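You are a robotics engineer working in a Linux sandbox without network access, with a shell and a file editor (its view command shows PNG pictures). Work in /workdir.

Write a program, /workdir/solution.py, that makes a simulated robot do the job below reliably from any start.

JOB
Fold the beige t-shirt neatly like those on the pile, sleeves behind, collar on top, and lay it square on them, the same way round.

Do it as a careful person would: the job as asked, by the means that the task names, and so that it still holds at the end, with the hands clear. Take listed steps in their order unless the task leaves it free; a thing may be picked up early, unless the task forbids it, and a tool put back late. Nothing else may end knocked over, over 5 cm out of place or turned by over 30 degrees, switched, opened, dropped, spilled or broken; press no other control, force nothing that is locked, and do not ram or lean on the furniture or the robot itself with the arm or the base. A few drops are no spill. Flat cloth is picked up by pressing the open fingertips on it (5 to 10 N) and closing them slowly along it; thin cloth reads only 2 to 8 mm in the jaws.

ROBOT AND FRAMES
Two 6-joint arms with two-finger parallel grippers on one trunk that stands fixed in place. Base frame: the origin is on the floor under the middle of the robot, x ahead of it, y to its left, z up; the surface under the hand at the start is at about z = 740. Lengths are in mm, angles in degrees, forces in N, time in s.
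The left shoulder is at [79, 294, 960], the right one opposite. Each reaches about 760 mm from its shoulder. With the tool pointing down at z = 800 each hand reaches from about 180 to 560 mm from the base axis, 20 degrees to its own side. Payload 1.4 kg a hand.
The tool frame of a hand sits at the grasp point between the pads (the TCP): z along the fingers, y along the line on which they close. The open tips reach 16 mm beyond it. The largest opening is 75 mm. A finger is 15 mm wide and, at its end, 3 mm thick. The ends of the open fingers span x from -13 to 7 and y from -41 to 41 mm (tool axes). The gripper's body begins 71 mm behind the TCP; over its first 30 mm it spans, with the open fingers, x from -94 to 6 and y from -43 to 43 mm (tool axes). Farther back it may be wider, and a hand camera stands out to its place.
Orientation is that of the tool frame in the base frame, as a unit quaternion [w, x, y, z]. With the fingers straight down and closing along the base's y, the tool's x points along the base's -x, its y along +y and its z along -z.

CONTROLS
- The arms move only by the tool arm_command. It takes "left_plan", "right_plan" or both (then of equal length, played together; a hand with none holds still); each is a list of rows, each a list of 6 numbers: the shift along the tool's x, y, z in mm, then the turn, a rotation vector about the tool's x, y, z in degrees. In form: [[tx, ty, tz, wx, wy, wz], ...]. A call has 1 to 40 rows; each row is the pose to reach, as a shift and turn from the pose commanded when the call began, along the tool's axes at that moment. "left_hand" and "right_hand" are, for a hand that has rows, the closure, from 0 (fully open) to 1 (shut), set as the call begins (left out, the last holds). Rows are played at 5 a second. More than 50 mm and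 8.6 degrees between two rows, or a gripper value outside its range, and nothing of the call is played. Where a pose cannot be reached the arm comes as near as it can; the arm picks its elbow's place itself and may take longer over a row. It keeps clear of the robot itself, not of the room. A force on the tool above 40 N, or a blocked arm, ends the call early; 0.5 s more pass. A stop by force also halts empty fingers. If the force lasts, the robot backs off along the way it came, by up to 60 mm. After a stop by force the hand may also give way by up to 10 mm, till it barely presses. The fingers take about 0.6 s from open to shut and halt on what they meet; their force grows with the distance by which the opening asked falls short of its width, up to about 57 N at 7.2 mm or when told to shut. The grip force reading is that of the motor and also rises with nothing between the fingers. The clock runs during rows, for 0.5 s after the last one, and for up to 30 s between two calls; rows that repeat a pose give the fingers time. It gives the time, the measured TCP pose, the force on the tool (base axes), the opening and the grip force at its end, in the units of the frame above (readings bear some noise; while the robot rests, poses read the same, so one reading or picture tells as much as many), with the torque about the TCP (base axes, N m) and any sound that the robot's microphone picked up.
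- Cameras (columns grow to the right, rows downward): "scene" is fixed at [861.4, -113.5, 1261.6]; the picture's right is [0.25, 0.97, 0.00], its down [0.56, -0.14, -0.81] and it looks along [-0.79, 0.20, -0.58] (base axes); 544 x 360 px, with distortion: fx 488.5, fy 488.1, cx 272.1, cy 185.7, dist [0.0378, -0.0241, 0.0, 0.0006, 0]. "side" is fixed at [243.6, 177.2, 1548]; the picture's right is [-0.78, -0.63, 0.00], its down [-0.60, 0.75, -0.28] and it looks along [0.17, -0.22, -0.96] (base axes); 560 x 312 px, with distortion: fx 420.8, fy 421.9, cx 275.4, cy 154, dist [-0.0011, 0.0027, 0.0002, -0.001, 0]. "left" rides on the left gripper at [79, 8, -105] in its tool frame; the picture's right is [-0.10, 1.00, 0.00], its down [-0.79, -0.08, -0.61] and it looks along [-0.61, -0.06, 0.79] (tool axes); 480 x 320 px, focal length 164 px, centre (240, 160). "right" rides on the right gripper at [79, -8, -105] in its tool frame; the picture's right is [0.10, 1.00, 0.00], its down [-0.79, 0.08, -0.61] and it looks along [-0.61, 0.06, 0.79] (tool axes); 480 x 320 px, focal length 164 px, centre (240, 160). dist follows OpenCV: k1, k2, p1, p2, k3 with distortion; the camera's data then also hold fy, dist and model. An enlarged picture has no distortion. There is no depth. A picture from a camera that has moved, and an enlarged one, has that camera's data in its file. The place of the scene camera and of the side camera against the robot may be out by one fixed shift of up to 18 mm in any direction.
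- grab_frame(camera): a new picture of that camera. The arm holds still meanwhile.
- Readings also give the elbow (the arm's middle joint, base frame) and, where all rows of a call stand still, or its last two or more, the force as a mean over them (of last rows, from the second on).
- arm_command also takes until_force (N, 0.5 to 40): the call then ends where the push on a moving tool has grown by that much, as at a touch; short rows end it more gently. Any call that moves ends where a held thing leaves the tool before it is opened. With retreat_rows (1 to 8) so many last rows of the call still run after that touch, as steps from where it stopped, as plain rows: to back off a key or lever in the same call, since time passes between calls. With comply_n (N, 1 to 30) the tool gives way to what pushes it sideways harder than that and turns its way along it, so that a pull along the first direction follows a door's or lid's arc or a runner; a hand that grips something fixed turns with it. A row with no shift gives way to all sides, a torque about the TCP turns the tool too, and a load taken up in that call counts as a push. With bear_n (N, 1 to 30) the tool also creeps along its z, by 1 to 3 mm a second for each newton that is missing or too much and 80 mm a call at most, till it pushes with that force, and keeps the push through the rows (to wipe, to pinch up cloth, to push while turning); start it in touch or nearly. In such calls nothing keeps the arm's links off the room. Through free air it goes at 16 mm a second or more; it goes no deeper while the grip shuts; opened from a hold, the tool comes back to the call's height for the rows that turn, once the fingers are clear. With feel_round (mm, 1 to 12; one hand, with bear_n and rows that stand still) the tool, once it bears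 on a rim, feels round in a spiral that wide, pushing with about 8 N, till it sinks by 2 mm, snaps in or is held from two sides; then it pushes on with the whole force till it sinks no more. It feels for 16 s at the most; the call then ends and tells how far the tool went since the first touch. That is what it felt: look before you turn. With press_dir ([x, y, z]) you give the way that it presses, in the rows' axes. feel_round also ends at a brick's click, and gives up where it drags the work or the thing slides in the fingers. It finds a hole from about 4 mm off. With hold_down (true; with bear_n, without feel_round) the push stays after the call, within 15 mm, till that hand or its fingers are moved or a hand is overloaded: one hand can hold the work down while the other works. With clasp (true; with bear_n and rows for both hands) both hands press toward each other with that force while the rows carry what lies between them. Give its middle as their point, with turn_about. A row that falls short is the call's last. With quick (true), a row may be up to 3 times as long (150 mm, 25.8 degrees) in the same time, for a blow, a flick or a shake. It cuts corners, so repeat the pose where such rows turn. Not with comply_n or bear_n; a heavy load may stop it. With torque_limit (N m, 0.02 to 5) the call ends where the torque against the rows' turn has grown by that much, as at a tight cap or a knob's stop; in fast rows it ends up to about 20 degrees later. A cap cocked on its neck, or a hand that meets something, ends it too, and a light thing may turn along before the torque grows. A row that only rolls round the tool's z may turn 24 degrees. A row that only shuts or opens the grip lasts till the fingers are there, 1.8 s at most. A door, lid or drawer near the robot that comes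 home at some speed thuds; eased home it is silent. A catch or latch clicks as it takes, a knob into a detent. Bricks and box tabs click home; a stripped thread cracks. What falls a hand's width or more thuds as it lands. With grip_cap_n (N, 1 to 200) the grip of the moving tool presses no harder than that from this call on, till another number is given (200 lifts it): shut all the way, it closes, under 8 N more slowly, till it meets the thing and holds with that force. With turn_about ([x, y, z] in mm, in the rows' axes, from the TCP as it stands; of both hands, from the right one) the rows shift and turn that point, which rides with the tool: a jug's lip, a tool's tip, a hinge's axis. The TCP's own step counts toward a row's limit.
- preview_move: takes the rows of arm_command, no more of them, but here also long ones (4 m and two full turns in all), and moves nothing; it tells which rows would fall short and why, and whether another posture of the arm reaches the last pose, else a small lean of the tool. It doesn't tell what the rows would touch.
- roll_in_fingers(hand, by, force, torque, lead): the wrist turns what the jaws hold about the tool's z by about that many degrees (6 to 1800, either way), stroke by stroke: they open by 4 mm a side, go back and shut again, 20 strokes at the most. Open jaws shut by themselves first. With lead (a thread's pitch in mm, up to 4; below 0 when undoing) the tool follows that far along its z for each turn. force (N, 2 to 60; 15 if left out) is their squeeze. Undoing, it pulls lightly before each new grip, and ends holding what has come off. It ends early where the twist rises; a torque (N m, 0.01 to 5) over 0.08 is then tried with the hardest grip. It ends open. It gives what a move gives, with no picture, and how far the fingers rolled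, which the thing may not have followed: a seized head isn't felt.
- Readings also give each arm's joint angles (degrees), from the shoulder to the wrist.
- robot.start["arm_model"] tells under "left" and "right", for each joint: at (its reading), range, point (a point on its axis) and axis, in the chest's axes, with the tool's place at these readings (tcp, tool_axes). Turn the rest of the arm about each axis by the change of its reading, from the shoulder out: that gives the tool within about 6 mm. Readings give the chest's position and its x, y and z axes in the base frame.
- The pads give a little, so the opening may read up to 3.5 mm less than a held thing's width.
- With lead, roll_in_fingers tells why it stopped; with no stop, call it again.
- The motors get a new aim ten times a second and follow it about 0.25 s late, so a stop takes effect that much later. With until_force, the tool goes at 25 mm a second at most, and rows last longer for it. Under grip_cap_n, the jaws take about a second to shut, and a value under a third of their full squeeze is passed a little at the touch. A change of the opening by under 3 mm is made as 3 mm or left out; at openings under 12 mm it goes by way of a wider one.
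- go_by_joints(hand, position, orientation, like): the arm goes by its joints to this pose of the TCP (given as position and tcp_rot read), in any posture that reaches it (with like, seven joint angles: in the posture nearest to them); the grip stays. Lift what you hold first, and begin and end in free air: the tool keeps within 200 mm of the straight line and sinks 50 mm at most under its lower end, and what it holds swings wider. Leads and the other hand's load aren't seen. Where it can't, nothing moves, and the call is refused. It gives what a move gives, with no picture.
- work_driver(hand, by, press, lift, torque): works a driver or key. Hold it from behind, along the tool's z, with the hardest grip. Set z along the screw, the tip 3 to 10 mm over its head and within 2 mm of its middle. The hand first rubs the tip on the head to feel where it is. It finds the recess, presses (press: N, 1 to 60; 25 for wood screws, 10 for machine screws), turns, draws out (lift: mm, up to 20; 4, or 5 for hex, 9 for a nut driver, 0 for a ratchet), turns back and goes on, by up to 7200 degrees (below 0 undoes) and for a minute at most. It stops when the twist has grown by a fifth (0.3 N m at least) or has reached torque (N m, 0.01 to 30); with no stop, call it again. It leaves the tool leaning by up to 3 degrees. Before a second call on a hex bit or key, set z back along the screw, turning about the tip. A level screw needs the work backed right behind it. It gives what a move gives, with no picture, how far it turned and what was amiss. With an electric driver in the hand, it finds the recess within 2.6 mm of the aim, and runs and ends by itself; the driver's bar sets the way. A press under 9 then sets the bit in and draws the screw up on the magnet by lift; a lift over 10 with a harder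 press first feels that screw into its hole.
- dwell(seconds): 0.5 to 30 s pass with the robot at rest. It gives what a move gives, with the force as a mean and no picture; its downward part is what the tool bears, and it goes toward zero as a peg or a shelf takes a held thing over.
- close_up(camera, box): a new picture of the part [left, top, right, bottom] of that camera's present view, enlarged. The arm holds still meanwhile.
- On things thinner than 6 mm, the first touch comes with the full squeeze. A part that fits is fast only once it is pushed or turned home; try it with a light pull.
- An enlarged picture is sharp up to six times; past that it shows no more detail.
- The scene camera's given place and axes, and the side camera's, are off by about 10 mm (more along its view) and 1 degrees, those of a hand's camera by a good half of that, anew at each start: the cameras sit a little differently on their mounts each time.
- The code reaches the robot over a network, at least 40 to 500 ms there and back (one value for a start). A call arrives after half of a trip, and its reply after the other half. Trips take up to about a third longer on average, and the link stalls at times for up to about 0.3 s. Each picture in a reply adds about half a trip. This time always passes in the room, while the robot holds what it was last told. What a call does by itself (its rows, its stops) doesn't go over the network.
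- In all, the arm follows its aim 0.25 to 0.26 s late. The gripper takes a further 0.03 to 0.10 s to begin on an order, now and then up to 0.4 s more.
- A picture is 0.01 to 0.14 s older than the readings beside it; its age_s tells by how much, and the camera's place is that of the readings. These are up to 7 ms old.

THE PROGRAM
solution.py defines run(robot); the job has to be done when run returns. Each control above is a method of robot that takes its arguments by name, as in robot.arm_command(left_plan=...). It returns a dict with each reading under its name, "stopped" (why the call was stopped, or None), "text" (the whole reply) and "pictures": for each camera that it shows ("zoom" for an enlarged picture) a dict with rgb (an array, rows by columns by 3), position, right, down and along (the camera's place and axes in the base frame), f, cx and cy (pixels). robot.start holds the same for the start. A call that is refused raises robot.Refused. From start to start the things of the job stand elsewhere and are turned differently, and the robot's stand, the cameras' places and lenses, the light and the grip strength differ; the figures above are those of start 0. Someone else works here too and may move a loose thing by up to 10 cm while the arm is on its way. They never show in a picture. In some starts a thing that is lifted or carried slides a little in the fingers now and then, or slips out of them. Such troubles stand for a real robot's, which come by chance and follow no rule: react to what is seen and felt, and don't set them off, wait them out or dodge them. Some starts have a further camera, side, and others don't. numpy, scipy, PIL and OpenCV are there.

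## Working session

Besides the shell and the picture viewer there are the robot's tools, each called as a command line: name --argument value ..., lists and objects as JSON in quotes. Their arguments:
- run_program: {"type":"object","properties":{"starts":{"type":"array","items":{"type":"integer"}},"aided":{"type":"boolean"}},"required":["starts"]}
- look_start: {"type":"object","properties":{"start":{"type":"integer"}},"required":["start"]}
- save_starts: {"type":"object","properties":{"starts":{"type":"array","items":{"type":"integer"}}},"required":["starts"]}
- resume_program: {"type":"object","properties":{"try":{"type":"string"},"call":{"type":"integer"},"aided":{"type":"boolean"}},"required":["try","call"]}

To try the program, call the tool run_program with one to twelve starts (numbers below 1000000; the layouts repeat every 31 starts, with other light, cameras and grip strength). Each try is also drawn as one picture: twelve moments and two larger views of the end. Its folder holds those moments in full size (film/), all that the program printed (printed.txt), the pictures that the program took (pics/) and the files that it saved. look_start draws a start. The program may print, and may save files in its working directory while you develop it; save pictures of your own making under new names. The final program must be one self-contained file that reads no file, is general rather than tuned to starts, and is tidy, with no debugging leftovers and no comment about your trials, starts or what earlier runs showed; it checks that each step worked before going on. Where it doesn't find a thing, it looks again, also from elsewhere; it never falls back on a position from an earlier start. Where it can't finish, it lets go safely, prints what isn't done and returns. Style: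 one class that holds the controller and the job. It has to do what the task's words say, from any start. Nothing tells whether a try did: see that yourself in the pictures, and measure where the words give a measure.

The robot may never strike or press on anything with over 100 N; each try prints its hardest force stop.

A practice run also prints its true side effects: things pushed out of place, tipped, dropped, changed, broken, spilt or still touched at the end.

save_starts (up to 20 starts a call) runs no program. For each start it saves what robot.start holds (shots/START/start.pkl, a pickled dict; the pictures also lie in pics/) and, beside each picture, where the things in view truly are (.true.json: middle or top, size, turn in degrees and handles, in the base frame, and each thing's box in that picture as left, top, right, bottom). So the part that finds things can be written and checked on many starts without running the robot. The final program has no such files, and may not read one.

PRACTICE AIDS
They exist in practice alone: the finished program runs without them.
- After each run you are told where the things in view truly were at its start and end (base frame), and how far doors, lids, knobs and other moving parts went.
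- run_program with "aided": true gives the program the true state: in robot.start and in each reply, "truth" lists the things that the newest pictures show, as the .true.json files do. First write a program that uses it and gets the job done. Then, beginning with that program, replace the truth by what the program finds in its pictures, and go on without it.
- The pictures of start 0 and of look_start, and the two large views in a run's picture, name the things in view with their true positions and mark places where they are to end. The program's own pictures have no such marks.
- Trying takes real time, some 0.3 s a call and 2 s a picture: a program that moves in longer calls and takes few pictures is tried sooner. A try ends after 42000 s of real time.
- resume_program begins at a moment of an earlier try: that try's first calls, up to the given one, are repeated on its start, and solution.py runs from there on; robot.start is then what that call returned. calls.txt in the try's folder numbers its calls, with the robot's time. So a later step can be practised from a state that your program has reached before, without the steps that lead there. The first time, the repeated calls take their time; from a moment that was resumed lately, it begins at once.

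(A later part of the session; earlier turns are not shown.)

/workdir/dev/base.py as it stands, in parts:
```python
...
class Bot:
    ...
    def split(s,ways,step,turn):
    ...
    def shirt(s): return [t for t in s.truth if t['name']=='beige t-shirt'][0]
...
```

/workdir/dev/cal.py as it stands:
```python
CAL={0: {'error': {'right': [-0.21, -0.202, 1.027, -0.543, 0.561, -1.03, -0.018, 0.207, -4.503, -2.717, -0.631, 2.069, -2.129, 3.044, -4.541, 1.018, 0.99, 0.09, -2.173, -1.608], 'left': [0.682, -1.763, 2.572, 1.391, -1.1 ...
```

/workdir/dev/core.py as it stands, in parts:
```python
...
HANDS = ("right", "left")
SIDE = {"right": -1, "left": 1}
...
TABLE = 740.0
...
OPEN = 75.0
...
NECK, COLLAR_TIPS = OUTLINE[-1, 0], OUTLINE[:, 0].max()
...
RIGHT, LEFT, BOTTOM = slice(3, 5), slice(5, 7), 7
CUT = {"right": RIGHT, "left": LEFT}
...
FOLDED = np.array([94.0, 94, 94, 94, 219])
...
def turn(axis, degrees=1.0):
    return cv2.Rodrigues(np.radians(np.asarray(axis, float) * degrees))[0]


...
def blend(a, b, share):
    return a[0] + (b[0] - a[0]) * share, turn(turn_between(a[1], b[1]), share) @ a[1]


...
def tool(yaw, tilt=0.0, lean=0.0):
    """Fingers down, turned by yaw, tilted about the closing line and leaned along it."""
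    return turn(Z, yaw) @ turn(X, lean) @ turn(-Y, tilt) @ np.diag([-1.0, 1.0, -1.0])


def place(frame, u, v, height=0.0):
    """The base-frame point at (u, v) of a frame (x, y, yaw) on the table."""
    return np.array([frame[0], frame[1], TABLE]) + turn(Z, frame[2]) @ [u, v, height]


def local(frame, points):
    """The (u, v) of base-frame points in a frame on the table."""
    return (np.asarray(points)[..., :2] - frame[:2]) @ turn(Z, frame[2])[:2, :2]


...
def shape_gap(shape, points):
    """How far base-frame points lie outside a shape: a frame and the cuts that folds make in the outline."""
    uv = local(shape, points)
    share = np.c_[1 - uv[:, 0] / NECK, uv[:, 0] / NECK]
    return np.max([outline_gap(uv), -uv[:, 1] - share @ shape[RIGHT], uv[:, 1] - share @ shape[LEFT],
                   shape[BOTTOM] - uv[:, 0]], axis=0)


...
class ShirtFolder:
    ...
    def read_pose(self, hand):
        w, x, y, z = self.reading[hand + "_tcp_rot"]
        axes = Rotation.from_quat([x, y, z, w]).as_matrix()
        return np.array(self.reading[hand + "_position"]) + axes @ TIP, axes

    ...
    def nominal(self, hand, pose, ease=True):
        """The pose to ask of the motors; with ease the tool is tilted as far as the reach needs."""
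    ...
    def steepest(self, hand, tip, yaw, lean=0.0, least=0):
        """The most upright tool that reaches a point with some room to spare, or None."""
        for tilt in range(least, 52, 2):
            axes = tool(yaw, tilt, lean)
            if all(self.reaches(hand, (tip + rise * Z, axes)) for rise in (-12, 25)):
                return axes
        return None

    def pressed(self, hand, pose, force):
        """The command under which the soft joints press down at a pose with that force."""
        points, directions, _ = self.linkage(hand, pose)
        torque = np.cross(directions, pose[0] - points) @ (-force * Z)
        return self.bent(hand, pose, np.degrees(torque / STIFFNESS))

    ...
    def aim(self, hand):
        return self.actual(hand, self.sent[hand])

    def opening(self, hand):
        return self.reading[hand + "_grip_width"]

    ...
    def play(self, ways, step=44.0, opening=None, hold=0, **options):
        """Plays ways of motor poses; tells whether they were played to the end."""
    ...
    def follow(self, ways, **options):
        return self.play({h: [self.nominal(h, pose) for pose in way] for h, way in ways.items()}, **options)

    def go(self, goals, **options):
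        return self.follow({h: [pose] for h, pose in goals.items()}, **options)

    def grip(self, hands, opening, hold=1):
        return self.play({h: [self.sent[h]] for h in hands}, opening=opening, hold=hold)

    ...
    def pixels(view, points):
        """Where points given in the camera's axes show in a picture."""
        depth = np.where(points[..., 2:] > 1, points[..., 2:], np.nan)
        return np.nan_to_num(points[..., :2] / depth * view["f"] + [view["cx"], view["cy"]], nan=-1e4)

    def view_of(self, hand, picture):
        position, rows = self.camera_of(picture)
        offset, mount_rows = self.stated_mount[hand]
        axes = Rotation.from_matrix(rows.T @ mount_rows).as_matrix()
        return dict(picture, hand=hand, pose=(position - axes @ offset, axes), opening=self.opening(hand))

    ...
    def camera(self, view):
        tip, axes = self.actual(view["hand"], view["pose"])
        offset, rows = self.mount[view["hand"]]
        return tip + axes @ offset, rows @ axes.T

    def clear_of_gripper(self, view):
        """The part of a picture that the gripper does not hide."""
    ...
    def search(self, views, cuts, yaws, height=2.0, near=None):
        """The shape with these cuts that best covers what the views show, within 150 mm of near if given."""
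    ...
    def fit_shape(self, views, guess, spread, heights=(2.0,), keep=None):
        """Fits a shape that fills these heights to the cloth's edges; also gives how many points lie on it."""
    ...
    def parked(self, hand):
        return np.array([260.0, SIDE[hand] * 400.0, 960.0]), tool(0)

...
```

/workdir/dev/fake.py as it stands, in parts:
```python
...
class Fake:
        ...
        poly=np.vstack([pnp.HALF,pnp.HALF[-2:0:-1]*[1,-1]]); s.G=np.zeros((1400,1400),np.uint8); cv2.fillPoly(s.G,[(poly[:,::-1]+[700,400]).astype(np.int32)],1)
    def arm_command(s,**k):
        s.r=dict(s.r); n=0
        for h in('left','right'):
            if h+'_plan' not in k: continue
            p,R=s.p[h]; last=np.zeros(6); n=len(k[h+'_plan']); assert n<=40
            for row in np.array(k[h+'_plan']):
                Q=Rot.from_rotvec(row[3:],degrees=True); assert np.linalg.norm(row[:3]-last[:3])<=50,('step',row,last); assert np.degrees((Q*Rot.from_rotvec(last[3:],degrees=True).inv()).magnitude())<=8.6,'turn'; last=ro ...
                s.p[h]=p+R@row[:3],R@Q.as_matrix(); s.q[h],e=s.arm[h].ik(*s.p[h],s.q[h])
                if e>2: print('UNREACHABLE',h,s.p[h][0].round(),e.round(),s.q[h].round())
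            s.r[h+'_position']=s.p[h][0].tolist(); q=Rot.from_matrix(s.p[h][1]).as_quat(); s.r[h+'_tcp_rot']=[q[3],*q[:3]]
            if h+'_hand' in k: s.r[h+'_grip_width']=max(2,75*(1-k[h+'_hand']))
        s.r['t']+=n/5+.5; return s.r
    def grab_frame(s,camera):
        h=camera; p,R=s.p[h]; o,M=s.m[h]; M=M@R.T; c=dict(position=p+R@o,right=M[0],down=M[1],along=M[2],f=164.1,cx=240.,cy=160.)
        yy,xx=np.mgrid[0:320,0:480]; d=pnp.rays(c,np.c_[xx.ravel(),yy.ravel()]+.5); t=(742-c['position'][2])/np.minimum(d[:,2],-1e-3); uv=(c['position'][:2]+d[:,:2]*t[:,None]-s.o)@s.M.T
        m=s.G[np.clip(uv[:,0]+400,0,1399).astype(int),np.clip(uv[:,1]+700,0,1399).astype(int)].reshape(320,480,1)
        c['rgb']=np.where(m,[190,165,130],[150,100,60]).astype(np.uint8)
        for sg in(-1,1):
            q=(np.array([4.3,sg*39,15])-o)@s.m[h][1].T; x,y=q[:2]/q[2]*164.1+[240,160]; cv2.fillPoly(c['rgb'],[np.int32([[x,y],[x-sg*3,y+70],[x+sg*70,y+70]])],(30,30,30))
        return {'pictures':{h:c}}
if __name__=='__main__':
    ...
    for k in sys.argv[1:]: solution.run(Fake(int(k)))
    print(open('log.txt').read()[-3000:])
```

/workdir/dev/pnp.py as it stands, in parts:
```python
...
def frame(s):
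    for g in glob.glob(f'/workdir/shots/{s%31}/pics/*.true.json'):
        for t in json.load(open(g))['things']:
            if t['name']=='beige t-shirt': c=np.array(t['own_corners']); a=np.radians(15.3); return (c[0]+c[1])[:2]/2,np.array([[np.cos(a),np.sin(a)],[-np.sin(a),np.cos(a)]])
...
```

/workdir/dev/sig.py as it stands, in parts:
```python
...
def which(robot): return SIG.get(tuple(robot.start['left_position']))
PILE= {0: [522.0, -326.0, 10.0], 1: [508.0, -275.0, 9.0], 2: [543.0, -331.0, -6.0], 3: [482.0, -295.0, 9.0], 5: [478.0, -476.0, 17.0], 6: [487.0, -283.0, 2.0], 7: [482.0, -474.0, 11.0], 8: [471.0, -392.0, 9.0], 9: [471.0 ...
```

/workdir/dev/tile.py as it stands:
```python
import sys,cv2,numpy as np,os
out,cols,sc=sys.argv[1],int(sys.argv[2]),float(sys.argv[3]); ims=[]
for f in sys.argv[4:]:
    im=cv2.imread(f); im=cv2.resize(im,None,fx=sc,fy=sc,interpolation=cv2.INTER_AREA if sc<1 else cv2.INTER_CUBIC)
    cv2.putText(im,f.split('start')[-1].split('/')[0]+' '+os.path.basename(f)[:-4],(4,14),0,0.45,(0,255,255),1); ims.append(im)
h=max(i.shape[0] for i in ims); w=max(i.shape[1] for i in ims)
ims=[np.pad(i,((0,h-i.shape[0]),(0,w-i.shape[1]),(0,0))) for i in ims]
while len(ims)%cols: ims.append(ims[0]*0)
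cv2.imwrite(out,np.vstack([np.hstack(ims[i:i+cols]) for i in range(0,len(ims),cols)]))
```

View /workdir/dev/a.png

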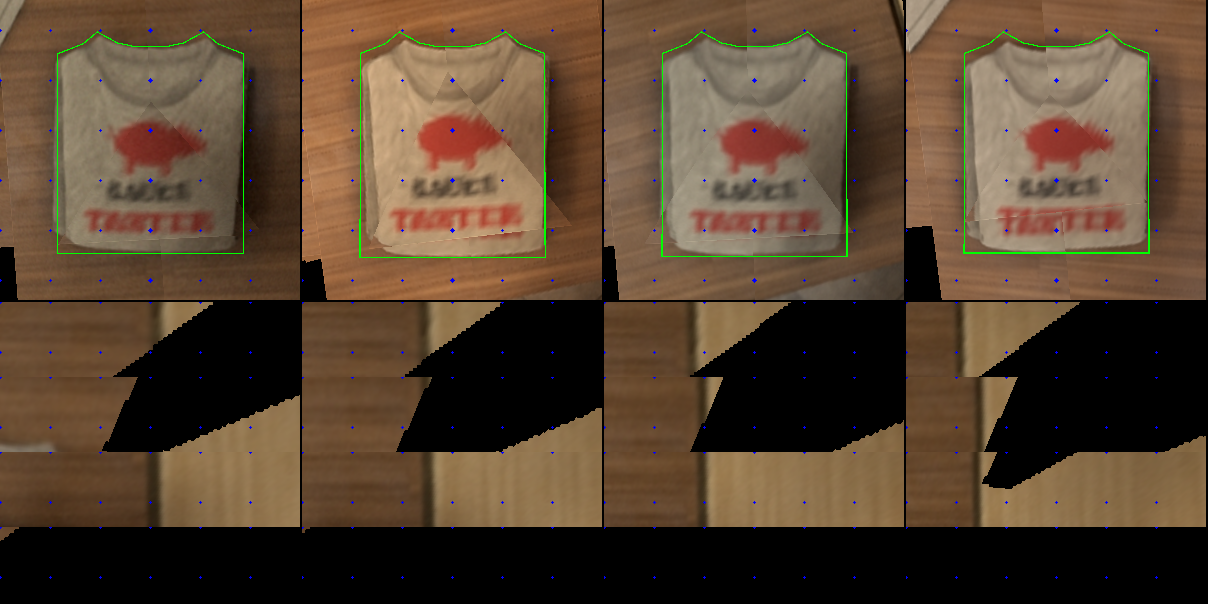

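```bash
cd /workdir; cat > dev/job.py <<'E'

    # Looking at the work

    def look(self, hand, poses):
        views = []
        for pose in poses:
            self.go({hand: pose})
            views.append(self.snap(hand))
        return views

    def above(self, hand, shape, u, v, height=240.0, yaw=-90.0):
        """A pose over a shape; v and yaw count outward, to the hand's own side."""
        return place(shape, u, SIDE[hand] * v, height), tool(shape[2] + SIDE[hand] * yaw)

    def find_pile(self):
        views = self.look("right", [(np.array([420, -300, 1000.0]), tool(-90)), (np.array([400, -380, 1000.0]), tool(-10))])
        guess = self.search(views, FOLDED, range(-88, 90, 8), 36)
        views = self.look("right", [self.above("right", guess, *pose) for pose in
                                    ((315, -40, 230, 90), (325, 0, 220, 0), (315, 40, 230, -90))])
        self.pile, count = self.fit_shape(views, guess, [30, 30, 10, 1, 1, 1, 1, 3], (10, 36))
        self.note("pile", self.pile, count)

    def survey(self, hand, spread, heights, us=(120, 280), tag=""):
        views = self.look(hand, [self.above(hand, self.shirt, u, v) for u, v in zip(us, (60, 10))])
        self.shirt, count = self.fit_shape(views, self.shirt, spread, heights)
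        self.note("survey", tag, self.shirt, count)
        self.tell(tag)
        self.picture(tag, views)
        return views

    # Handling cloth

    def lag(self, hand):
        """How far, on the level, friction has left the hand from its aim."""
        return (self.read_pose(hand)[0] - self.sent[hand][0]) * [1, 1, 0]

    def hover(self, goals, opening, rises=(90, 55, 32)):
        self.follow({h: [(tip + rise * Z, axes) for rise in rises] for h, (tip, axes) in goals.items()}, opening=opening)

    def pinch(self, goals, force=9.0, tag=""):
        """Presses the open fingertips on the cloth from a hover and shuts them; gives the hands that hold it."""
        down = {h: self.nominal(h, (tip - self.lag(h), axes)) for h, (tip, axes) in goals.items()}
        self.play({h: [(pose[0] + 14 * Z, pose[1]), pose, self.pressed(h, pose, force)] for h, pose in down.items()}, step=16)
        self.note("pressed", tag, {h: (self.pose(h)[0] - goals[h][0], self.reading[h + "_ft_force"]) for h in goals})
        self.peek(tag + "pressed", goals)
        self.grip(goals, 0, hold=2)
        self.note("shut", {h: (self.pose(h)[0] - goals[h][0], self.opening(h), self.reading[h + "_ft_force"]) for h in goals})
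        self.peek(tag + "shut", goals)
        return [h for h in goals if self.opening(h) > 0.6]

    def let_go(self, hands, opening=30):
        self.grip(hands, opening)
        ways = {}
        for hand in hands:
            tip, axes = self.aim(hand)
            ways[hand] = [(tip + 15 * Z - 25 * axes[:, 2], axes), (tip + 80 * Z - 55 * axes[:, 2], axes)]
        self.follow(ways)

    def swing(self, goals, arch):
        """Carries what the hands hold over to the goals in half ellipses."""
        ways = {}
        for hand, goal in goals.items():
            start = self.pose(hand)[0] * [1, 1, 0] + TABLE * Z, self.aim(hand)[1]
            height = arch[hand] * np.linalg.norm(goal[0] - start[0]) / 2
            ways[hand] = []
            for angle in np.linspace(0, np.pi, 9):
                tip, axes = blend(start, goal, (1 - np.cos(angle)) / 2)
                ways[hand].append((tip + Z * height * np.sin(angle), axes))
        self.follow(ways, step=30)
        self.note("swung", {h: (local(self.shirt, self.pose(h)[0]), round(self.pose(h)[0][2] - TABLE), self.opening(h)) for h in goals})

    def fold_corner(self, hand, end=(14, 38)):
        corner = self.over(hand, 14, 150, 0)
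        self.hover({hand: corner}, 32)
        self.pinch({hand: corner}, tag="corner")
        self.swing({hand: self.over(hand, *end, 14)}, {hand: 0.8})
        self.let_go([hand])
        self.peek("corner", ["scene"])

    def fold_side(self, hand, mode="one", end=(341, -28), arch=0.7, hem_end=32):
        side, other = SIDE[hand], HANDS[hand == "right"]
        if mode == "first":
            self.fold_corner(hand)
        cuff = place(self.shirt, 332, side * 246)
        axes = self.steepest(hand, cuff, self.shirt[2] + side * 25)
        self.go({hand: (cuff + 110 * Z, axes), other: self.parked(other)}, opening=OPEN)
        self.hover({hand: (cuff, axes)}, 36)
        near, count = self.fit_shape([self.snap(hand)], self.shirt, [20, 20, 0, 0, 0, 0, 0, 0],
                                     keep=lambda u, v: np.hypot(u - 332, v - side * 246) < 110)
        self.note("near fit", (near - self.shirt)[:2], count)
        grips, goals = {hand: (place(near, 332, side * 246), axes)}, {hand: self.over(hand, *end, 15, 25)}
        if mode == "two":
            u = max(20.0, (245 - place(self.shirt, 0, side * 156)[0]) / 0.96)
            tip = place(self.shirt, u, side * 156)
            grips[other] = tip, self.steepest(other, tip, self.shirt[2] + side * 75)
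            goals[other] = place(self.shirt, u, side * hem_end, 14), grips[other][1]
            self.go({other: (place(self.shirt, u + 30, 0, 150), grips[other][1])})
            self.hover({other: grips[other]}, 26)
        held = self.pinch(grips, tag="cuff")
        self.swing(goals, {hand: arch, other: 0.9})
        self.peek("swung", ["scene"])
        self.let_go(list(grips))
        if other in grips:
            self.go({other: self.parked(other)})
        self.shirt[CUT[hand]] = 90
        spread = np.r_[10, 10, 2, 0, 0, 0, 0, 0]
        spread[CUT[hand]] = 15
        self.survey(hand, spread, (3, 12), tag=hand)
        self.go({hand: self.parked(hand)})

    def fold_up(self, hands=HANDS, inset=22, half=64, lift=230, short=30, opening=44, fold_x=290):
        middle = (self.shirt[5] - self.shirt[3]) / 2
        vs = {h: middle + SIDE[h] * half * (len(hands) - 1) for h in hands}
        axes = {h: tool(self.shirt[2] - SIDE[h] * 90, 20) for h in hands}

        def poses(u, height, shift=0.0):
            return {h: (place(self.shirt, u, vs[h] + shift, height), axes[h]) for h in hands}

        def carry(way, shift=0.0):
            self.follow({h: [poses(u, height, shift)[h] for u, height in way] for h in hands}, step=25)
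        self.go(poses(inset + 20, 150))
        self.hover(poses(inset, 0), opening)
        self.pinch(poses(inset, 2), tag="hem")
        fold_u = max((fold_x - self.shirt[0]) / 0.965, 20)
        carry([(inset + 15, 50), (fold_u - 30, 0.6 * lift), (max(fold_u - 60, -10), lift)])
        self.note("lifted", {h: self.opening(h) for h in hands})
        self.peek("lifted", ["scene"])
        views = [self.snap(h) for h in hands]
        for view in views: self.save("lifted", view["rgb"])
        guess = self.shirt.copy()
        guess[:2] = place(self.shirt, max(fold_u - 60, -10) + 275 - NECK, 0)[:2]
        moved, count = self.fit_shape(views, guess, [30, 30, 4, 1, 1, 1, 1, 0], (3, 12), keep=lambda u, v: u > 270)
        self.note("dragged", local(self.shirt, moved), moved[2:], count, "guess", local(self.shirt, guess))
        self.shirt = moved
        self.tell("lifted")
        end = NECK - short
        carry([(225, 190), (330, 125), (end - 25, 60), (end, 28)], -middle)
        self.note("laid", {h: (local(self.shirt, self.pose(h)[0]), round(self.pose(h)[0][2] - TABLE), self.opening(h), self.pose(h)[1][:, 2]) for h in hands})
        self.peek("laid", ["scene", *hands])
        self.let_go(hands)
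        self.go({h: (self.aim(h)[0] + 60 * Z + 100 * SIDE[h] * Y, self.aim(h)[1]) for h in hands})
        self.go({"left": self.parked("left")}, opening=OPEN)
        self.shirt[BOTTOM] = 215
        self.survey("right", [10, 10, 3, 5, 5, 5, 5, 20], (5, 20), us=(260, 350), tag="packet")

    def lay_on_pile(self, lean=10, opening=60, depth=42, lean2=50):
        hand = "right"
        middle = (self.shirt[LEFT].mean() - self.shirt[RIGHT].mean()) / 2
        axes = tool(self.shirt[2] + 90, 0, -lean)
        slant = np.radians(lean)
        tip = place(self.shirt, self.shirt[BOTTOM] + depth - opening / 2 * np.cos(slant), middle, opening / 2 * np.sin(slant) + 2)
        self.hover({hand: (tip, axes)}, opening, (120, 70, 45))
        self.pinch({hand: (tip, axes)}, tag="fold")
        ahead = turn(Z, self.shirt[2])[:, 0]
        top = tip * [1, 1, 0] + 60 * ahead + (TABLE + 275) * Z
        self.follow({hand: [(tip + 50 * Z + 10 * ahead, axes), (tip + 150 * Z + 40 * ahead, axes), (top, axes)]}, step=25)
        self.note("hanging", self.opening(hand))
        self.peek("hang", ["scene", hand])
        self.tell("hang")
        near = self.pile[BOTTOM]
        turned = tool(self.pile[2] - 90)
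        over = place(self.pile, near + 100, 0, 290)
        way = [(top + (over - top) * s, tool(self.shirt[2] + 90 + (self.pile[2] - self.shirt[2] - 180) * s)) for s in np.linspace(0, 1, 9)[1:]]
        self.follow({hand: way}, step=25)
        self.peek("spun", ["scene", hand])
        axes = tool(self.pile[2] - 90, 0, lean2)
        self.follow({hand: [(place(self.pile, near + 230, 0, 280), axes)]}, step=25)
        self.peek("over", ["side", hand])
        self.follow({hand: [(place(self.pile, near + u, 0, 42 + height), axes) for u, height in ((215, 185), (140, 100), (65, 42), (18, 22))]}, step=22)
        self.note("put", local(self.pile, self.pose(hand)[0]), self.pose(hand)[0][2] - TABLE, self.opening(hand), self.pose(hand)[1][:, 2])
        self.peek("put", ["side", hand])
        self.grip([hand], 30)
        self.follow({hand: [(place(self.pile, near + u, 0, 42 + height), axes) for u, height in ((-30, 28), (-50, 90))]}, step=25)
        self.go({hand: self.above(hand, self.pile, 260, 0, 230, 90)}, opening=OPEN)
        views = self.look("right", [self.above("right", self.pile, *pose) for pose in ((315, -40, 250, 90), (325, 0, 240, 0))])
        self.shirt = self.pile
        self.tell("final")
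        self.save("final", self.mosaic(views, self.pile, np.arange(520, 150, -1), np.arange(180, -180, -1), 62))
        self.go({hand: self.parked(hand)})
E
cat > dev/hooks.py <<'E'

import pickle,time
np.set_printoptions(precision=1,suppress=True,linewidth=220,legacy='1.25')
LOG=open('log.txt','w')
class Dev(ShirtFolder):
    n=0; truth=None; npic=0; peeks=True
    def note(s,*a): print(f"[{s.n} t={s.reading['t']:.0f}]",*a,file=LOG,flush=True)
    def command(s,**k):
        super().command(**k); s.n+=1; r=s.reading
        ex=[l for l in r['text'].split('\n') if l and not l.startswith(('left_','right_','chest','t:','left joints allow','right joints allow'))]
        if ex or r['stopped']: s.note('   ..',r['stopped'],ex)
    def grab(s,cam):
        r=s.robot.grab_frame(camera=cam); s.n+=1
        if 'truth' in r and any(t['name']=='beige t-shirt' for t in r['truth']): s.truth=r['truth']
        return r['pictures'][cam]
    def snap(s,hand): return s.view_of(hand,s.grab(hand))
    def save(s,name,rgb):
        s.npic+=1; cv2.imwrite(f'd{s.npic:02d}_{name}.png',rgb[:,:,::-1])
    def peek(s,tag,hands):
        if s.peeks:
            for h in hands: s.save(tag+'_'+h,s.grab(h)['rgb'])
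    def tell(s,tag):
        if s.truth is None: return
        T=[t for t in s.truth if t['name']=='beige t-shirt'][0]; f=lambda p:local(s.shirt,np.array(p)).round().astype(int).tolist()
        s.note('TRUTH',tag,'hemR,hemL,cuffL,cuffR',[f(p) for p in T['own_corners']],'neck',f(T['neck']),'top',T['top_z']-TABLE)
    def mosaic(s,views,frame,us,vs,height=5):
        grid=place(frame,0,0,height)+np.dstack(np.meshgrid(us,vs,indexing='ij'))@turn(Z,frame[2]).T[:2]
        im=np.zeros(grid.shape,np.uint8); best=np.zeros(grid.shape[:2])
        for v in views:
            p,R=s.camera(v); sp=np.float32(s.pixels(v,(grid-p)@R.T)-.5)
            ok=cv2.remap(np.float32(s.clear_of_gripper(v)),sp[...,0],sp[...,1],cv2.INTER_LINEAR)>.99; d=np.linalg.norm(grid-p,axis=2); w=ok*((p[2]-TABLE)/d)**4/d**2
            c=cv2.remap(v['rgb'],sp[...,0],sp[...,1],cv2.INTER_CUBIC); im[w>best]=c[w>best]; best=np.maximum(w,best)
        if len(frame)>3:
            m=np.abs(shape_gap(frame,grid.reshape(-1,3)).reshape(im.shape[:2]))<.55; m&=(np.add.outer(np.arange(len(us)),np.arange(len(vs)))%8<3); im[m]=(0,255,0)
        return im
    def picture(s,tag,views):
        s.views[tag]=views
        s.save('top_'+tag,s.mosaic(views,s.shirt,np.arange(480,max(-30,s.shirt[7]-50),-1),np.arange(150,-150,-1),10))
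    views={}; marks={}
    def state(s): return pickle.loads(pickle.dumps({k:getattr(s,k,None) for k in ('sent','error','stated_mount','mount','colours','shirt','pile','n')}))
    def mark(s,tag):
        s.marks[tag]=s.state(); s.note('MARK',tag); pickle.dump((s.marks,s.views),open('state.pkl','wb'))
    def preset(s):
        c=CAL[which(s.robot)]; s.error={h:np.array(e) for h,e in c['error'].items()}; s.mount={h:tuple(map(np.array,m)) for h,m in c['mount'].items()}
        s.colours=c['colours']; s.shirt=np.array(c['shirt']); s.go({h:s.parked(h) for h in HANDS})
def pick(robot,table,default=None): return table.get(which(robot),default)
E
cat > dev/mk.sh <<'E'
cd /workdir && cat dev/core.py dev/job.py dev/sig.py dev/cal.py dev/hooks.py dev/$1.py > solution.py && python3 -c "import ast;ast.parse(open('solution.py').read())"
E
cat > dev/e9.py <<'E'
def run(robot):
    b=Dev(robot); b.preset(); b.find_pile(); b.mark('start')
    k,hs,f=pick(robot,{0:(dict(mode='first'),HANDS,{}),9:(dict(mode='first'),HANDS,dict(lean=25,opening=50,depth=32)),6:(dict(mode='first'),HANDS[:1],{}),
       27:(dict(mode='two'),HANDS,{}),5:(dict(mode='two'),HANDS[:1],dict(lean=0)),3:(dict(mode='two'),HANDS,dict(lean=25,opening=50,depth=32))})
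    try:
        for h in HANDS: b.fold_side(h,**k); b.mark(h)
        b.fold_up(hs); b.mark('packet')
        b.lay_on_pile(**f); b.mark('end')
    except Exception as e:
        import traceback; b.note(traceback.format_exc())
E
sed -i "s/h=camera; p,R=s.p\[h\]/h=camera if camera in s.p else 'left'; p,R=s.p[h]/; s/return {'pictures':{h:c}}/return {'pictures':{camera:c}}/; s/\[-3000:\]/[-6000:]/" dev/fake.py
python3 - <<'E'
s=open('/workdir/dev/fake.py').read()
s=s.replace("    def arm_command","        from sig import PILE; px,py,a=PILE[k]; a=np.radians(a); c=np.array([[1,1],[1,-1],[-1,-1],[-1,1]])*[112,94]@np.array([[np.cos(a),np.sin(a)],[-np.sin(a),np.cos(a)]])+[px,py]; cv2.fillPoly(s.G,[(((c-s.o)@s.M.T)[:,::-1]+[700,400]).astype(np.int32)],1)\n    def arm_command",1)
open('/workdir/dev/fake.py','w').write(s)
E
sh dev/mk.sh e9; python3 dev/fake.py 3 | cut -c1-220 | tail -42
```

```text
[11 t=16] pile [ 137.7 -319.8    7.7   93.6   92.4   93.6   92.5  228.7] 275
[11 t=16] MARK start
[14 t=21] near fit [-8.9 -7.8] 138
[17 t=27] pressed cuff {'right': (array([-31.9,  -8.6, -38.1]), [0.4, -0.8, 0.1]), 'left': (array([ -4.6,   8. , -24.9]), [-0.4, -0.6, -0.2])}
[20 t=28] shut {'right': (array([-31.9,  -8.6, -38.1]), 2, [0.4, -0.8, 0.1]), 'left': (array([ -4.6,   8. , -24.9]), 2, [-0.4, -0.6, -0.2])}
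[23 t=32] swung {'right': (array([341.,  28.]), 15, 2), 'left': (array([ 20., -32.]), 14, 2)}
[31 t=42] survey right [ 208.6   15.    12.8  108.9   85.2  400.   400.  -100. ] 162
[32 t=45] MARK right
[35 t=48] near fit [12.4 14.2] 97
[38 t=54] pressed cuff {'left': (array([-10.2,   0.6, -20.9]), [-0.4, -0.6, -0.2]), 'right': (array([ -8.5, -19.4, -29.3]), [0.4, -0.8, 0.1])}
[41 t=55] shut {'left': (array([-10.2,   0.6, -20.9]), 2, [-0.4, -0.6, -0.2]), 'right': (array([ -8.5, -19.4, -29.3]), 2, [0.4, -0.8, 0.1])}
[44 t=59] swung {'left': (array([341., -28.]), 15, 2), 'right': (array([73.9, 32. ]), 14, 2)}
[52 t=69] survey left [ 244.5   -7.8   14.5  108.9   85.2  140.8   95.2 -100. ] 191
[53 t=71] MARK left
[56 t=77] pressed hem {'right': (array([-13.2, -15.9, -12.5]), [0.4, -0.8, 0.1]), 'left': (array([-12.5,  15.1, -10.4]), [-0.4, -0.6, -0.2])}
[59 t=79] shut {'right': (array([-13.2, -15.9, -12.5]), 2, [0.4, -0.8, 0.1]), 'left': (array([-12.5,  15.1, -10.4]), 2, [-0.4, -0.6, -0.2])}
[62 t=81] lifted {'right': 2, 'left': 2}
[65 t=81] dragged [-168.5   -9.6] [  12.7  108.9   85.2  140.8   95.2 -100. ] 32 guess [-168.7   -0. ]
[66 t=85] laid {'right': (array([403.7, -64. ]), 28, 2, array([-0.1,  0.3, -0.9])), 'left': (array([403.7,  64. ]), 28, 2, array([ 0.1, -0.3, -0.9]))}
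[77 t=93] survey packet [ 77.7 -74.9  13.4 104.9  93.6 141.4  95.6 173.3] 273
[77 t=93] MARK packet
[79 t=97] pressed fold {'right': (array([-14.4, -13.9, -16.3]), [0.4, -0.8, 0.1])}
[81 t=98] shut {'right': (array([-14.4, -13.9, -16.3]), 2, [0.4, -0.8, 0.1])}
[83 t=102] hanging 2
[92 t=113] put [246.7   0. ] 63.999945101087405 2 [ 0.7  0.1 -0.7]
[102 t=122] MARK end
```

run_program --starts '[0,9,6,27,5,3]' --aided true

```text
start 0: the program ran to its end; ended at 153 s after 110 calls; force stops 0; side effects: none; picture: runs/012_start0/film.png
truly, at the start (base frame, mm): beige t-shirt middle [494.0, 53.0, 742.0], its own corners (two of the hem, then the upper outer ends) [[315.0, -168.0, 742.0], [227.0, 153.0, 742.0], [538.0, 327.0, 743.0], [671.0, -160.0, 743.0]], the middle of its top edge [690.0, 107.0, 742.0], 100% lying open; side handle middle [444.0, 470.0, 762.0], turned -75.0 degrees; water pan middle [230.0, 458.0, 772.0], turned -75.0 degrees; lid knob middle [343.0, 499.0, 757.0], turned -75.0 degrees; handle rest middle [438.0, 494.0, 750.0], turned -75.0 degrees; side handle middle [431.0, 518.0, 762.0], turned -75.0 degrees; folded beige t-shirt middle [522.0, -326.0, 771.0], turned -80.0 degrees; folded beige t-shirt middle [523.0, -318.0, 750.0], turned -83.0 degrees
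truly, at the end (base frame, mm): beige t-shirt middle [549.0, -324.0, 796.0], its own corners (two of the hem, then the upper outer ends) [[633.0, -253.0, 778.0], [562.0, -312.0, 783.0], [657.0, -407.0, 752.0], [624.0, -210.0, 742.0]], the middle of its top edge [603.0, -291.0, 783.0], 29% lying open; water pan middle [230.0, 458.0, 772.0], turned -75.0 degrees; lid knob middle [343.0, 499.0, 757.0], turned -75.0 degrees; fire door middle [148.0, 594.0, 784.0], turned -75.0 degrees; handle rest middle [438.0, 494.0, 750.0], turned -75.0 degrees; folded beige t-shirt middle [522.0, -326.0, 771.0], turned -80.0 degrees; folded beige t-shirt middle [523.0, -318.0, 750.0], turned -83.0 degrees; parts stand middle [123.0, 678.0, 763.0], turned -75.0 degrees

start 9: the program ran to its end; ended at 181 s after 110 calls; force stops 0; side effects: none; picture: runs/012_start9/film.png
truly, at the start (base frame, mm): beige t-shirt middle [459.0, 18.0, 742.0], its own corners (two of the hem, then the upper outer ends) [[279.0, -204.0, 742.0], [191.0, 118.0, 742.0], [503.0, 292.0, 743.0], [636.0, -195.0, 743.0]], the middle of its top edge [654.0, 72.0, 742.0], 100% lying open; side handle middle [409.0, 435.0, 762.0], turned -75.0 degrees; lid knob middle [307.0, 464.0, 757.0], turned -75.0 degrees; water pan middle [194.0, 423.0, 772.0], turned -75.0 degrees; handle rest middle [402.0, 459.0, 750.0], turned -75.0 degrees; side handle middle [396.0, 483.0, 762.0], turned -75.0 degrees; folded beige t-shirt middle [471.0, -390.0, 771.0], turned -86.0 degrees; folded beige t-shirt middle [473.0, -384.0, 750.0], turned -89.0 degrees; smoker lid middle [314.0, 611.0, 775.0], turned -75.0 degrees
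truly, at the end (base frame, mm): beige t-shirt middle [435.0, 13.0, 745.0], its own corners (two of the hem, then the upper outer ends) [[232.0, -85.0, 752.0], [217.0, 4.0, 750.0], [457.0, 261.0, 741.0], [582.0, -190.0, 741.0]], the middle of its top edge [628.0, 66.0, 742.0], 82% lying open; water pan middle [194.0, 423.0, 772.0], turned -75.0 degrees; side handle middle [409.0, 435.0, 762.0], turned -75.0 degrees; handle rest middle [402.0, 459.0, 750.0], turned -75.0 degrees; folded beige t-shirt middle [471.0, -390.0, 771.0], turned -86.0 degrees; folded beige t-shirt middle [473.0, -384.0, 750.0], turned -89.0 degrees; parts stand middle [88.0, 642.0, 763.0], turned -75.0 degrees; leaflet middle [606.0, 675.0, 873.0], turned -75.0 degrees

start 6: the program ran to its end; ended at 188 s after 106 calls; force stops 0; side effects: none; picture: runs/012_start6/film.png
truly, at the start (base frame, mm): beige t-shirt middle [459.0, 160.0, 742.0], its own corners (two of the hem, then the upper outer ends) [[279.0, -62.0, 742.0], [191.0, 259.0, 742.0], [503.0, 433.0, 743.0], [636.0, -54.0, 743.0]], the middle of its top edge [654.0, 213.0, 742.0], 100% lying open; folded beige t-shirt middle [487.0, -283.0, 771.0], turned -88.0 degrees; folded beige t-shirt middle [489.0, -277.0, 750.0], turned -90.0 degrees; water pan middle [194.0, 564.0, 772.0], turned -75.0 degrees; side handle middle [409.0, 576.0, 762.0], turned -75.0 degrees; lid knob middle [307.0, 605.0, 757.0], turned -75.0 degrees; handle rest middle [402.0, 600.0, 750.0], turned -75.0 degrees; side handle middle [396.0, 624.0, 762.0], turned -75.0 degrees
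truly, at the end (base frame, mm): beige t-shirt middle [471.0, -269.0, 802.0], its own corners (two of the hem, then the upper outer ends) [[563.0, -208.0, 789.0], [508.0, -289.0, 783.0], [473.0, -221.0, 808.0], [509.0, -318.0, 811.0]], the middle of its top edge [574.0, -268.0, 783.0], 25% lying open; water pan middle [194.0, 564.0, 772.0], turned -75.0 degrees; lid knob middle [307.0, 605.0, 757.0], turned -75.0 degrees; handle rest middle [402.0, 600.0, 750.0], turned -75.0 degrees; folded beige t-shirt middle [487.0, -283.0, 771.0], turned -88.0 degrees; folded beige t-shirt middle [489.0, -277.0, 750.0], turned -90.0 degrees; fire door middle [112.0, 700.0, 784.0], turned -75.0 degrees; smoker lid middle [314.0, 752.0, 775.0], turned -75.0 degrees

start 27: the program ran to its end; ended at 146 s after 102 calls; force stops 0; side effects: none; picture: runs/012_start27/film.png
truly, at the start (base frame, mm): beige t-shirt middle [494.0, 53.0, 742.0], its own corners (two of the hem, then the upper outer ends) [[315.0, -168.0, 742.0], [227.0, 153.0, 742.0], [538.0, 327.0, 743.0], [671.0, -160.0, 743.0]], the middle of its top edge [690.0, 107.0, 742.0], 100% lying open; side handle middle [444.0, 470.0, 762.0], turned -75.0 degrees; water pan middle [230.0, 458.0, 772.0], turned -75.0 degrees; lid knob middle [343.0, 499.0, 757.0], turned -75.0 degrees; handle rest middle [438.0, 494.0, 750.0], turned -75.0 degrees; side handle middle [431.0, 518.0, 762.0], turned -75.0 degrees; folded beige t-shirt middle [576.0, -368.0, 771.0], turned -87.0 degrees; folded beige t-shirt middle [578.0, -362.0, 750.0], turned -90.0 degrees
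truly, at the end (base frame, mm): beige t-shirt middle [582.0, -358.0, 798.0], its own corners (two of the hem, then the upper outer ends) [[676.0, -278.0, 781.0], [687.0, -457.0, 769.0], [575.0, -323.0, 816.0], [657.0, -236.0, 751.0]], the middle of its top edge [671.0, -386.0, 789.0], 28% lying open; water pan middle [230.0, 458.0, 772.0], turned -75.0 degrees; fire door middle [148.0, 594.0, 784.0], turned -75.0 degrees; folded beige t-shirt middle [576.0, -368.0, 771.0], turned -87.0 degrees; folded beige t-shirt middle [578.0, -362.0, 750.0], turned -90.0 degrees; parts stand middle [123.0, 678.0, 763.0], turned -75.0 degrees

start 5: the program ran to its end; ended at 141 s after 98 calls; force stops 0; side effects: none; picture: runs/012_start5/film.png
truly, at the start (base frame, mm): beige t-shirt middle [459.0, -53.0, 742.0], its own corners (two of the hem, then the upper outer ends) [[279.0, -274.0, 742.0], [191.0, 47.0, 742.0], [503.0, 221.0, 743.0], [636.0, -266.0, 743.0]], the middle of its top edge [654.0, 1.0, 742.0], 100% lying open; water pan middle [194.0, 352.0, 772.0], turned -75.0 degrees; side handle middle [409.0, 364.0, 762.0], turned -75.0 degrees; lid knob middle [307.0, 393.0, 757.0], turned -75.0 degrees; handle rest middle [402.0, 388.0, 750.0], turned -75.0 degrees; side handle middle [396.0, 412.0, 762.0], turned -75.0 degrees; folded beige t-shirt middle [478.0, -476.0, 771.0], turned -73.0 degrees; folded beige t-shirt middle [478.0, -466.0, 750.0], turned -76.0 degrees
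truly, at the end (base frame, mm): beige t-shirt middle [486.0, -471.0, 802.0], its own corners (two of the hem, then the upper outer ends) [[430.0, -496.0, 786.0], [393.0, -541.0, 829.0], [550.0, -486.0, 791.0], [555.0, -379.0, 808.0]], the middle of its top edge [594.0, -417.0, 786.0], 26% lying open; lid knob middle [307.0, 393.0, 757.0], turned -75.0 degrees; water pan middle [194.0, 352.0, 772.0], turned -75.0 degrees; smoker lid middle [314.0, 540.0, 775.0], turned -75.0 degrees; side handle middle [396.0, 412.0, 762.0], turned -75.0 degrees; side handle middle [409.0, 364.0, 762.0], turned -75.0 degrees; handle rest middle [402.0, 388.0, 750.0], turned -75.0 degrees; folded beige t-shirt middle [478.0, -476.0, 771.0], turned -73.0 degrees; folded beige t-shirt middle [478.0, -466.0, 750.0], turned -76.0 degrees; parts stand middle [88.0, 572.0, 763.0], turned -75.0 degrees; leaflet middle [606.0, 605.0, 873.0], turned -75.0 degrees

start 3: the program ran to its end; ended at 149 s after 102 calls; force stops 0; side effects: none; picture: runs/012_start3/film.png
truly, at the start (base frame, mm): beige t-shirt middle [459.0, 89.0, 742.0], its own corners (two of the hem, then the upper outer ends) [[279.0, -133.0, 742.0], [191.0, 188.0, 742.0], [503.0, 363.0, 743.0], [636.0, -124.0, 743.0]], the middle of its top edge [654.0, 142.0, 742.0], 100% lying open; side handle middle [409.0, 505.0, 762.0], turned -75.0 degrees; lid knob middle [307.0, 535.0, 757.0], turned -75.0 degrees; water pan middle [194.0, 493.0, 772.0], turned -75.0 degrees; handle rest middle [402.0, 530.0, 750.0], turned -75.0 degrees; side handle middle [396.0, 554.0, 762.0], turned -75.0 degrees; folded beige t-shirt middle [482.0, -295.0, 771.0], turned -81.0 degrees; folded beige t-shirt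 middle [482.0, -288.0, 750.0], turned -83.0 degrees
truly, at the end (base frame, mm): beige t-shirt middle [524.0, -296.0, 800.0], its own corners (two of the hem, then the upper outer ends) [[548.0, -185.0, 783.0], [590.0, -384.0, 743.0], [640.0, -288.0, 746.0], [578.0, -190.0, 771.0]], the middle of its top edge [572.0, -271.0, 783.0], 26% lying open; water pan middle [194.0, 493.0, 772.0], turned -75.0 degrees; lid knob middle [307.0, 535.0, 757.0], turned -75.0 degrees; side handle middle [409.0, 505.0, 762.0], turned -75.0 degrees; handle rest middle [402.0, 530.0, 750.0], turned -75.0 degrees; folded beige t-shirt middle [482.0, -295.0, 771.0], turned -81.0 degrees; folded beige t-shirt middle [482.0, -288.0, 750.0], turned -83.0 degrees; smoker lid middle [314.0, 682.0, 775.0], turned -75.0 degrees
```

```bash
cd /workdir; for k in 0 27; do echo == $k; grep -v MARK runs/012_start$k/log.txt | sed 's/array//g' | cut -c1-230; done; f=""; for k in 0 9 6 27 5 3; do f="$f $(ls runs/012_start$k/d*top_left.png)"; done; for k in 0 9 6 27 5 3; do f="$f $(ls runs/012_start$k/d*top_packet.png)"; done;  python3 dev/tile.py dev/a.png 6 0.85 $f
```

```text
== 0
[11 t=18] pile [ 183.2 -384.1   11.2   93.7   92.7   93.6   92.8  228.5] 324
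[13 t=22] pressed corner {'right': (([ 0.5, -0.3,  3.8]), [0.4, -1.5, 10.8])}
[15 t=28] shut {'right': (([-0.8,  3.1,  3.7]), 4.3, [1.5, -0.6, 9.6])}
[17 t=31] swung {'right': (([ 12.2, -38.5]), 18, 4.0)}
[23 t=37] near fit [-32.3  11.7] 33
[24 t=40] pressed cuff {'right': (([-0.8, -6.2,  3.2]), [-5.6, -1.7, 10.4])}
[26 t=41] shut {'right': (([-0.7, -6. ,  3.5]), 0.0, [-2.1, -1.2, 10.0])}
[28 t=46] swung {'right': (([339.5,  21.8]), 17, 0.0)}
[35 t=54] survey right [ 256.7  -26.9   15.3   69.9  107.4  400.   400.  -100. ] 301
[35 t=54] TRUTH right hemR,hemL,cuffL,cuffR [[17, -22], [12, 173], [358, 262], [318, -216]] neck [444, 10] top 27.0
[38 t=62]    .. None ["left hand out of reach, approached as far as the arm can: row 4 (row 4: the arm would meet the robot's body; short by 8.0 mm and 1.0 degrees)"]
[38 t=62] pressed corner {'left': (([-1.6,  1.6,  1.7]), [-2.9, 1.5, 1.3])}
[40 t=68] shut {'left': (([-1.4,  1.7,  0.6]), 4.3, [-1.2, -0.3, 1.5])}
[42 t=71] swung {'left': (([11.5, 45.7]), 12, 4.3)}
[48 t=77] near fit [-17.   -8.4] 33
[49 t=79] pressed cuff {'left': (([-7.1,  4. , -0.4]), [-1.5, 2.1, 10.9])}
[51 t=80] shut {'left': (([-2.6, -0.6, -0.6]), 0.0, [2.7, 1.1, 8.7])}
[53 t=84] swung {'left': (([344.4, -25.7]), 19, 0.0)}
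[60 t=93] survey left [ 245.6  -22.1   14.2   69.9  107.4   81.6  115.5 -100. ] 163
[60 t=93] TRUTH left hemR,hemL,cuffL,cuffR [[21, -27], [20, 48], [313, 246], [333, -215]] neck [443, 21] top 27.0
[64 t=102] pressed hem {'right': (([ 0.2, -1.5,  4.1]), [-3.1, -3.8, 11.8]), 'left': (([-1.2,  1.6,  0.3]), [-1.5, 0.4, 13.5])}
[67 t=104] shut {'right': (([6.4, 0.5, 4.2]), 3.6, [-0.1, -2.9, 8.5]), 'left': (([3.3, 2.9, 0.5]), 4.3, [-0.7, 0.4, 13.6])}
[70 t=107] lifted {'right': 3.6, 'left': 4.3}
[73 t=107] dragged [-183.2    5.5] [  16.    69.9  107.5   81.6  115.6 -100. ] 179 guess [-168.7    0. ]
[73 t=107] TRUTH lifted hemR,hemL,cuffL,cuffR [[176, -47], [168, 40], [332, 222], [330, -238]] neck [450, -5] top 251.0
[74 t=111] laid {'right': (([405.2, -62.9]), 32, 3.6, ([-0.1,  0.3, -0.9])), 'left': (([399.5,  68.4]), 26, 4.3, ([ 0.1, -0.3, -0.9]))}
[85 t=121] survey packet [ 72.8 -63.7  15.8  71.3 109.4  82.7 118.  231.9] 171
[85 t=121] TRUTH packet hemR,hemL,cuffL,cuffR [[454, -41], [450, 59], [326, 226], [325, -235]] neck [445, 0] top 34.0
[87 t=125] pressed fold {'right': (([-5. , -2.3,  0.3]), [0.7, 1.1, 10.5])}
[89 t=126] shut {'right': (([-3.6, -2.5, -1.2]), 3.6, [-0.5, -0.4, 6.9])}
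[91 t=130] hanging 3.6
[93 t=130] TRUTH hang hemR,hemL,cuffL,cuffR [[314, -18], [329, 65], [240, 44], [263, -68]] neck [358, 20] top 296.0
[100 t=141] put [248.4   0. ] 63.9922167453534 3.2 [ 0.7  0.1 -0.6]
[109 t=151] TRUTH final hemR,hemL,cuffL,cuffR [[467, 41], [386, -3], [460, -115], [466, 85]] neck [430, 10] top 96.0
== 27
[11 t=18] pile [ 230.2 -372.3    3.3   93.6   92.5   93.6   92.6  228.5] 323
[14 t=22] near fit [-4.9  3.9] 131
[16 t=27]    .. None ['left hand out of reach, approached as far as the arm can: row 1 (row 1: the arm would meet the other arm; short by 12.0 mm and 0.0 degrees)']
[17 t=28]    .. None ['left hand out of reach, approached as far as the arm can: row 1 (row 1: the arm would meet the other arm; short by 14.0 mm and 0.0 degrees)']
[17 t=28] pressed cuff {'right': (([ 6.8, -4.9, 41.4]), [-1.2, -1.3, 1.3]), 'left': (([-12.5, 131.9, 144.5]), [-3.1, 3.5, 0.4])}
[20 t=29] shut {'right': (([ 6.7, -4.9, 41.4]), 0.0, [-2.8, -1.5, 1.1]), 'left': (([-12. , 131.7, 143.7]), 0.0, [-1.7, 4.1, 0.8])}
[23 t=34]    .. None ['right hand out of reach, approached as far as the arm can: row 17 (row 17: the arm would meet the other arm; short by 9.0 mm and 1.0 degrees)']
[23 t=34] swung {'right': (([341.9, -24.3]), 80, 0.0), 'left': (([ 24.1, -29.4]), 9, 0.0)}
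[26 t=36]    .. None ['left hand out of reach, approached as far as the arm can: row 3 (row 3: the arm would meet the other arm; short by 25.0 mm and 0.0 degrees)']
[31 t=45] survey right [ 258.9  -16.2   15.6  111.4   96.   400.   400.  -100. ] 308
[31 t=45] TRUTH right hemR,hemL,cuffL,cuffR [[13, -161], [15, 172], [361, 256], [359, -249]] neck [448, 3] top 7.0
[35 t=52] near fit [0.  9.6] 114
[37 t=57]    .. None ['right hand out of reach, approached as far as the arm can: row 4 (row 4: the arm would meet the other arm; short by 5.0 mm and 0.0 degrees)']
[38 t=59] pressed cuff {'left': (([-9.2, -4.8, -2.2]), [2.0, -0.1, 3.2]), 'right': (([-3.5, -4.8,  1.3]), [-2.6, -8.9, 10.4])}
[41 t=62] shut {'left': (([-8.3, -5. , -2.2]), 2.2, [-1.5, -0.2, 3.4]), 'right': (([-1.8, -4.7,  1.5]), 1.9, [0.6, 2.7, 9.5])}
[44 t=66] swung {'left': (([338. , -23.9]), 32, 2.2), 'right': (([26.9, 32. ]), 15, 1.6)}
[47 t=69]    .. None ['right hand out of reach, approached as far as the arm can: row 4 (row 4: the arm would meet the other arm; short by 5.0 mm and 0.0 degrees)']
[52 t=77] survey left [ 274.2  -48.3   17.1  111.4   96.   138.5  109.3 -100. ] 313
[52 t=77] TRUTH left hemR,hemL,cuffL,cuffR [[10, -124], [7, 72], [315, -59], [360, -199]] neck [430, 59] top 29.0
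[56 t=87] pressed hem {'right': (([-7. , -3.6,  2. ]), [-2.2, -2.6, 5.3]), 'left': (([-7.4,  7.9,  1.6]), [1.3, -2.3, 4.6])}
[59 t=94] shut {'right': (([-5.1, -1.9,  1.9]), 4.5, [0.9, -0.9, 4.9]), 'left': (([-6.6,  8.7,  1.9]), 5.1, [0.9, -0.6, 3.5])}
[62 t=97] lifted {'right': 4.5, 'left': 5.1}
[65 t=97] dragged [-209.    22.6] [  13.2  111.4   96.   138.6  109.5 -100. ] 67 guess [-168.7    0. ]
[65 t=97] TRUTH lifted hemR,hemL,cuffL,cuffR [[179, -112], [188, 61], [340, -54], [404, -186]] neck [441, 78] top 255.0
[66 t=102] laid {'right': (([404.9, -61.7]), 42, 4.5, ([-0.1,  0.3, -0.9])), 'left': (([399.2,  62.7]), 42, 5.1, ([ 0.1, -0.3, -0.9]))}
[77 t=112] survey packet [ 74.9 -87.4  11.8 113.1 103.7 139.  113.8 232.7] 190
[77 t=112] TRUTH packet hemR,hemL,cuffL,cuffR [[408, -120], [433, 66], [339, -48], [403, -176]] neck [431, 89] top 56.0
[79 t=116] pressed fold {'right': (([-10.5,  -9. ,  -0.8]), [1.0, 2.0, 1.3])}
[81 t=118] shut {'right': (([-9.6, -8.3, -1.1]), 3.2, [-0.5, -0.5, 0.6])}
[83 t=121] hanging 3.2
[85 t=121] TRUTH hang hemR,hemL,cuffL,cuffR [[335, -73], [333, 80], [313, -23], [266, -69]] neck [313, 32] top 303.0
[92 t=134] put [248.9   3.9] 59.64290443372283 2.9 [ 0.8  0.1 -0.6]
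[101 t=143] TRUTH final hemR,hemL,cuffL,cuffR [[450, 69], [451, -111], [347, 29], [434, 112]] neck [439, -39] top 114.0
```

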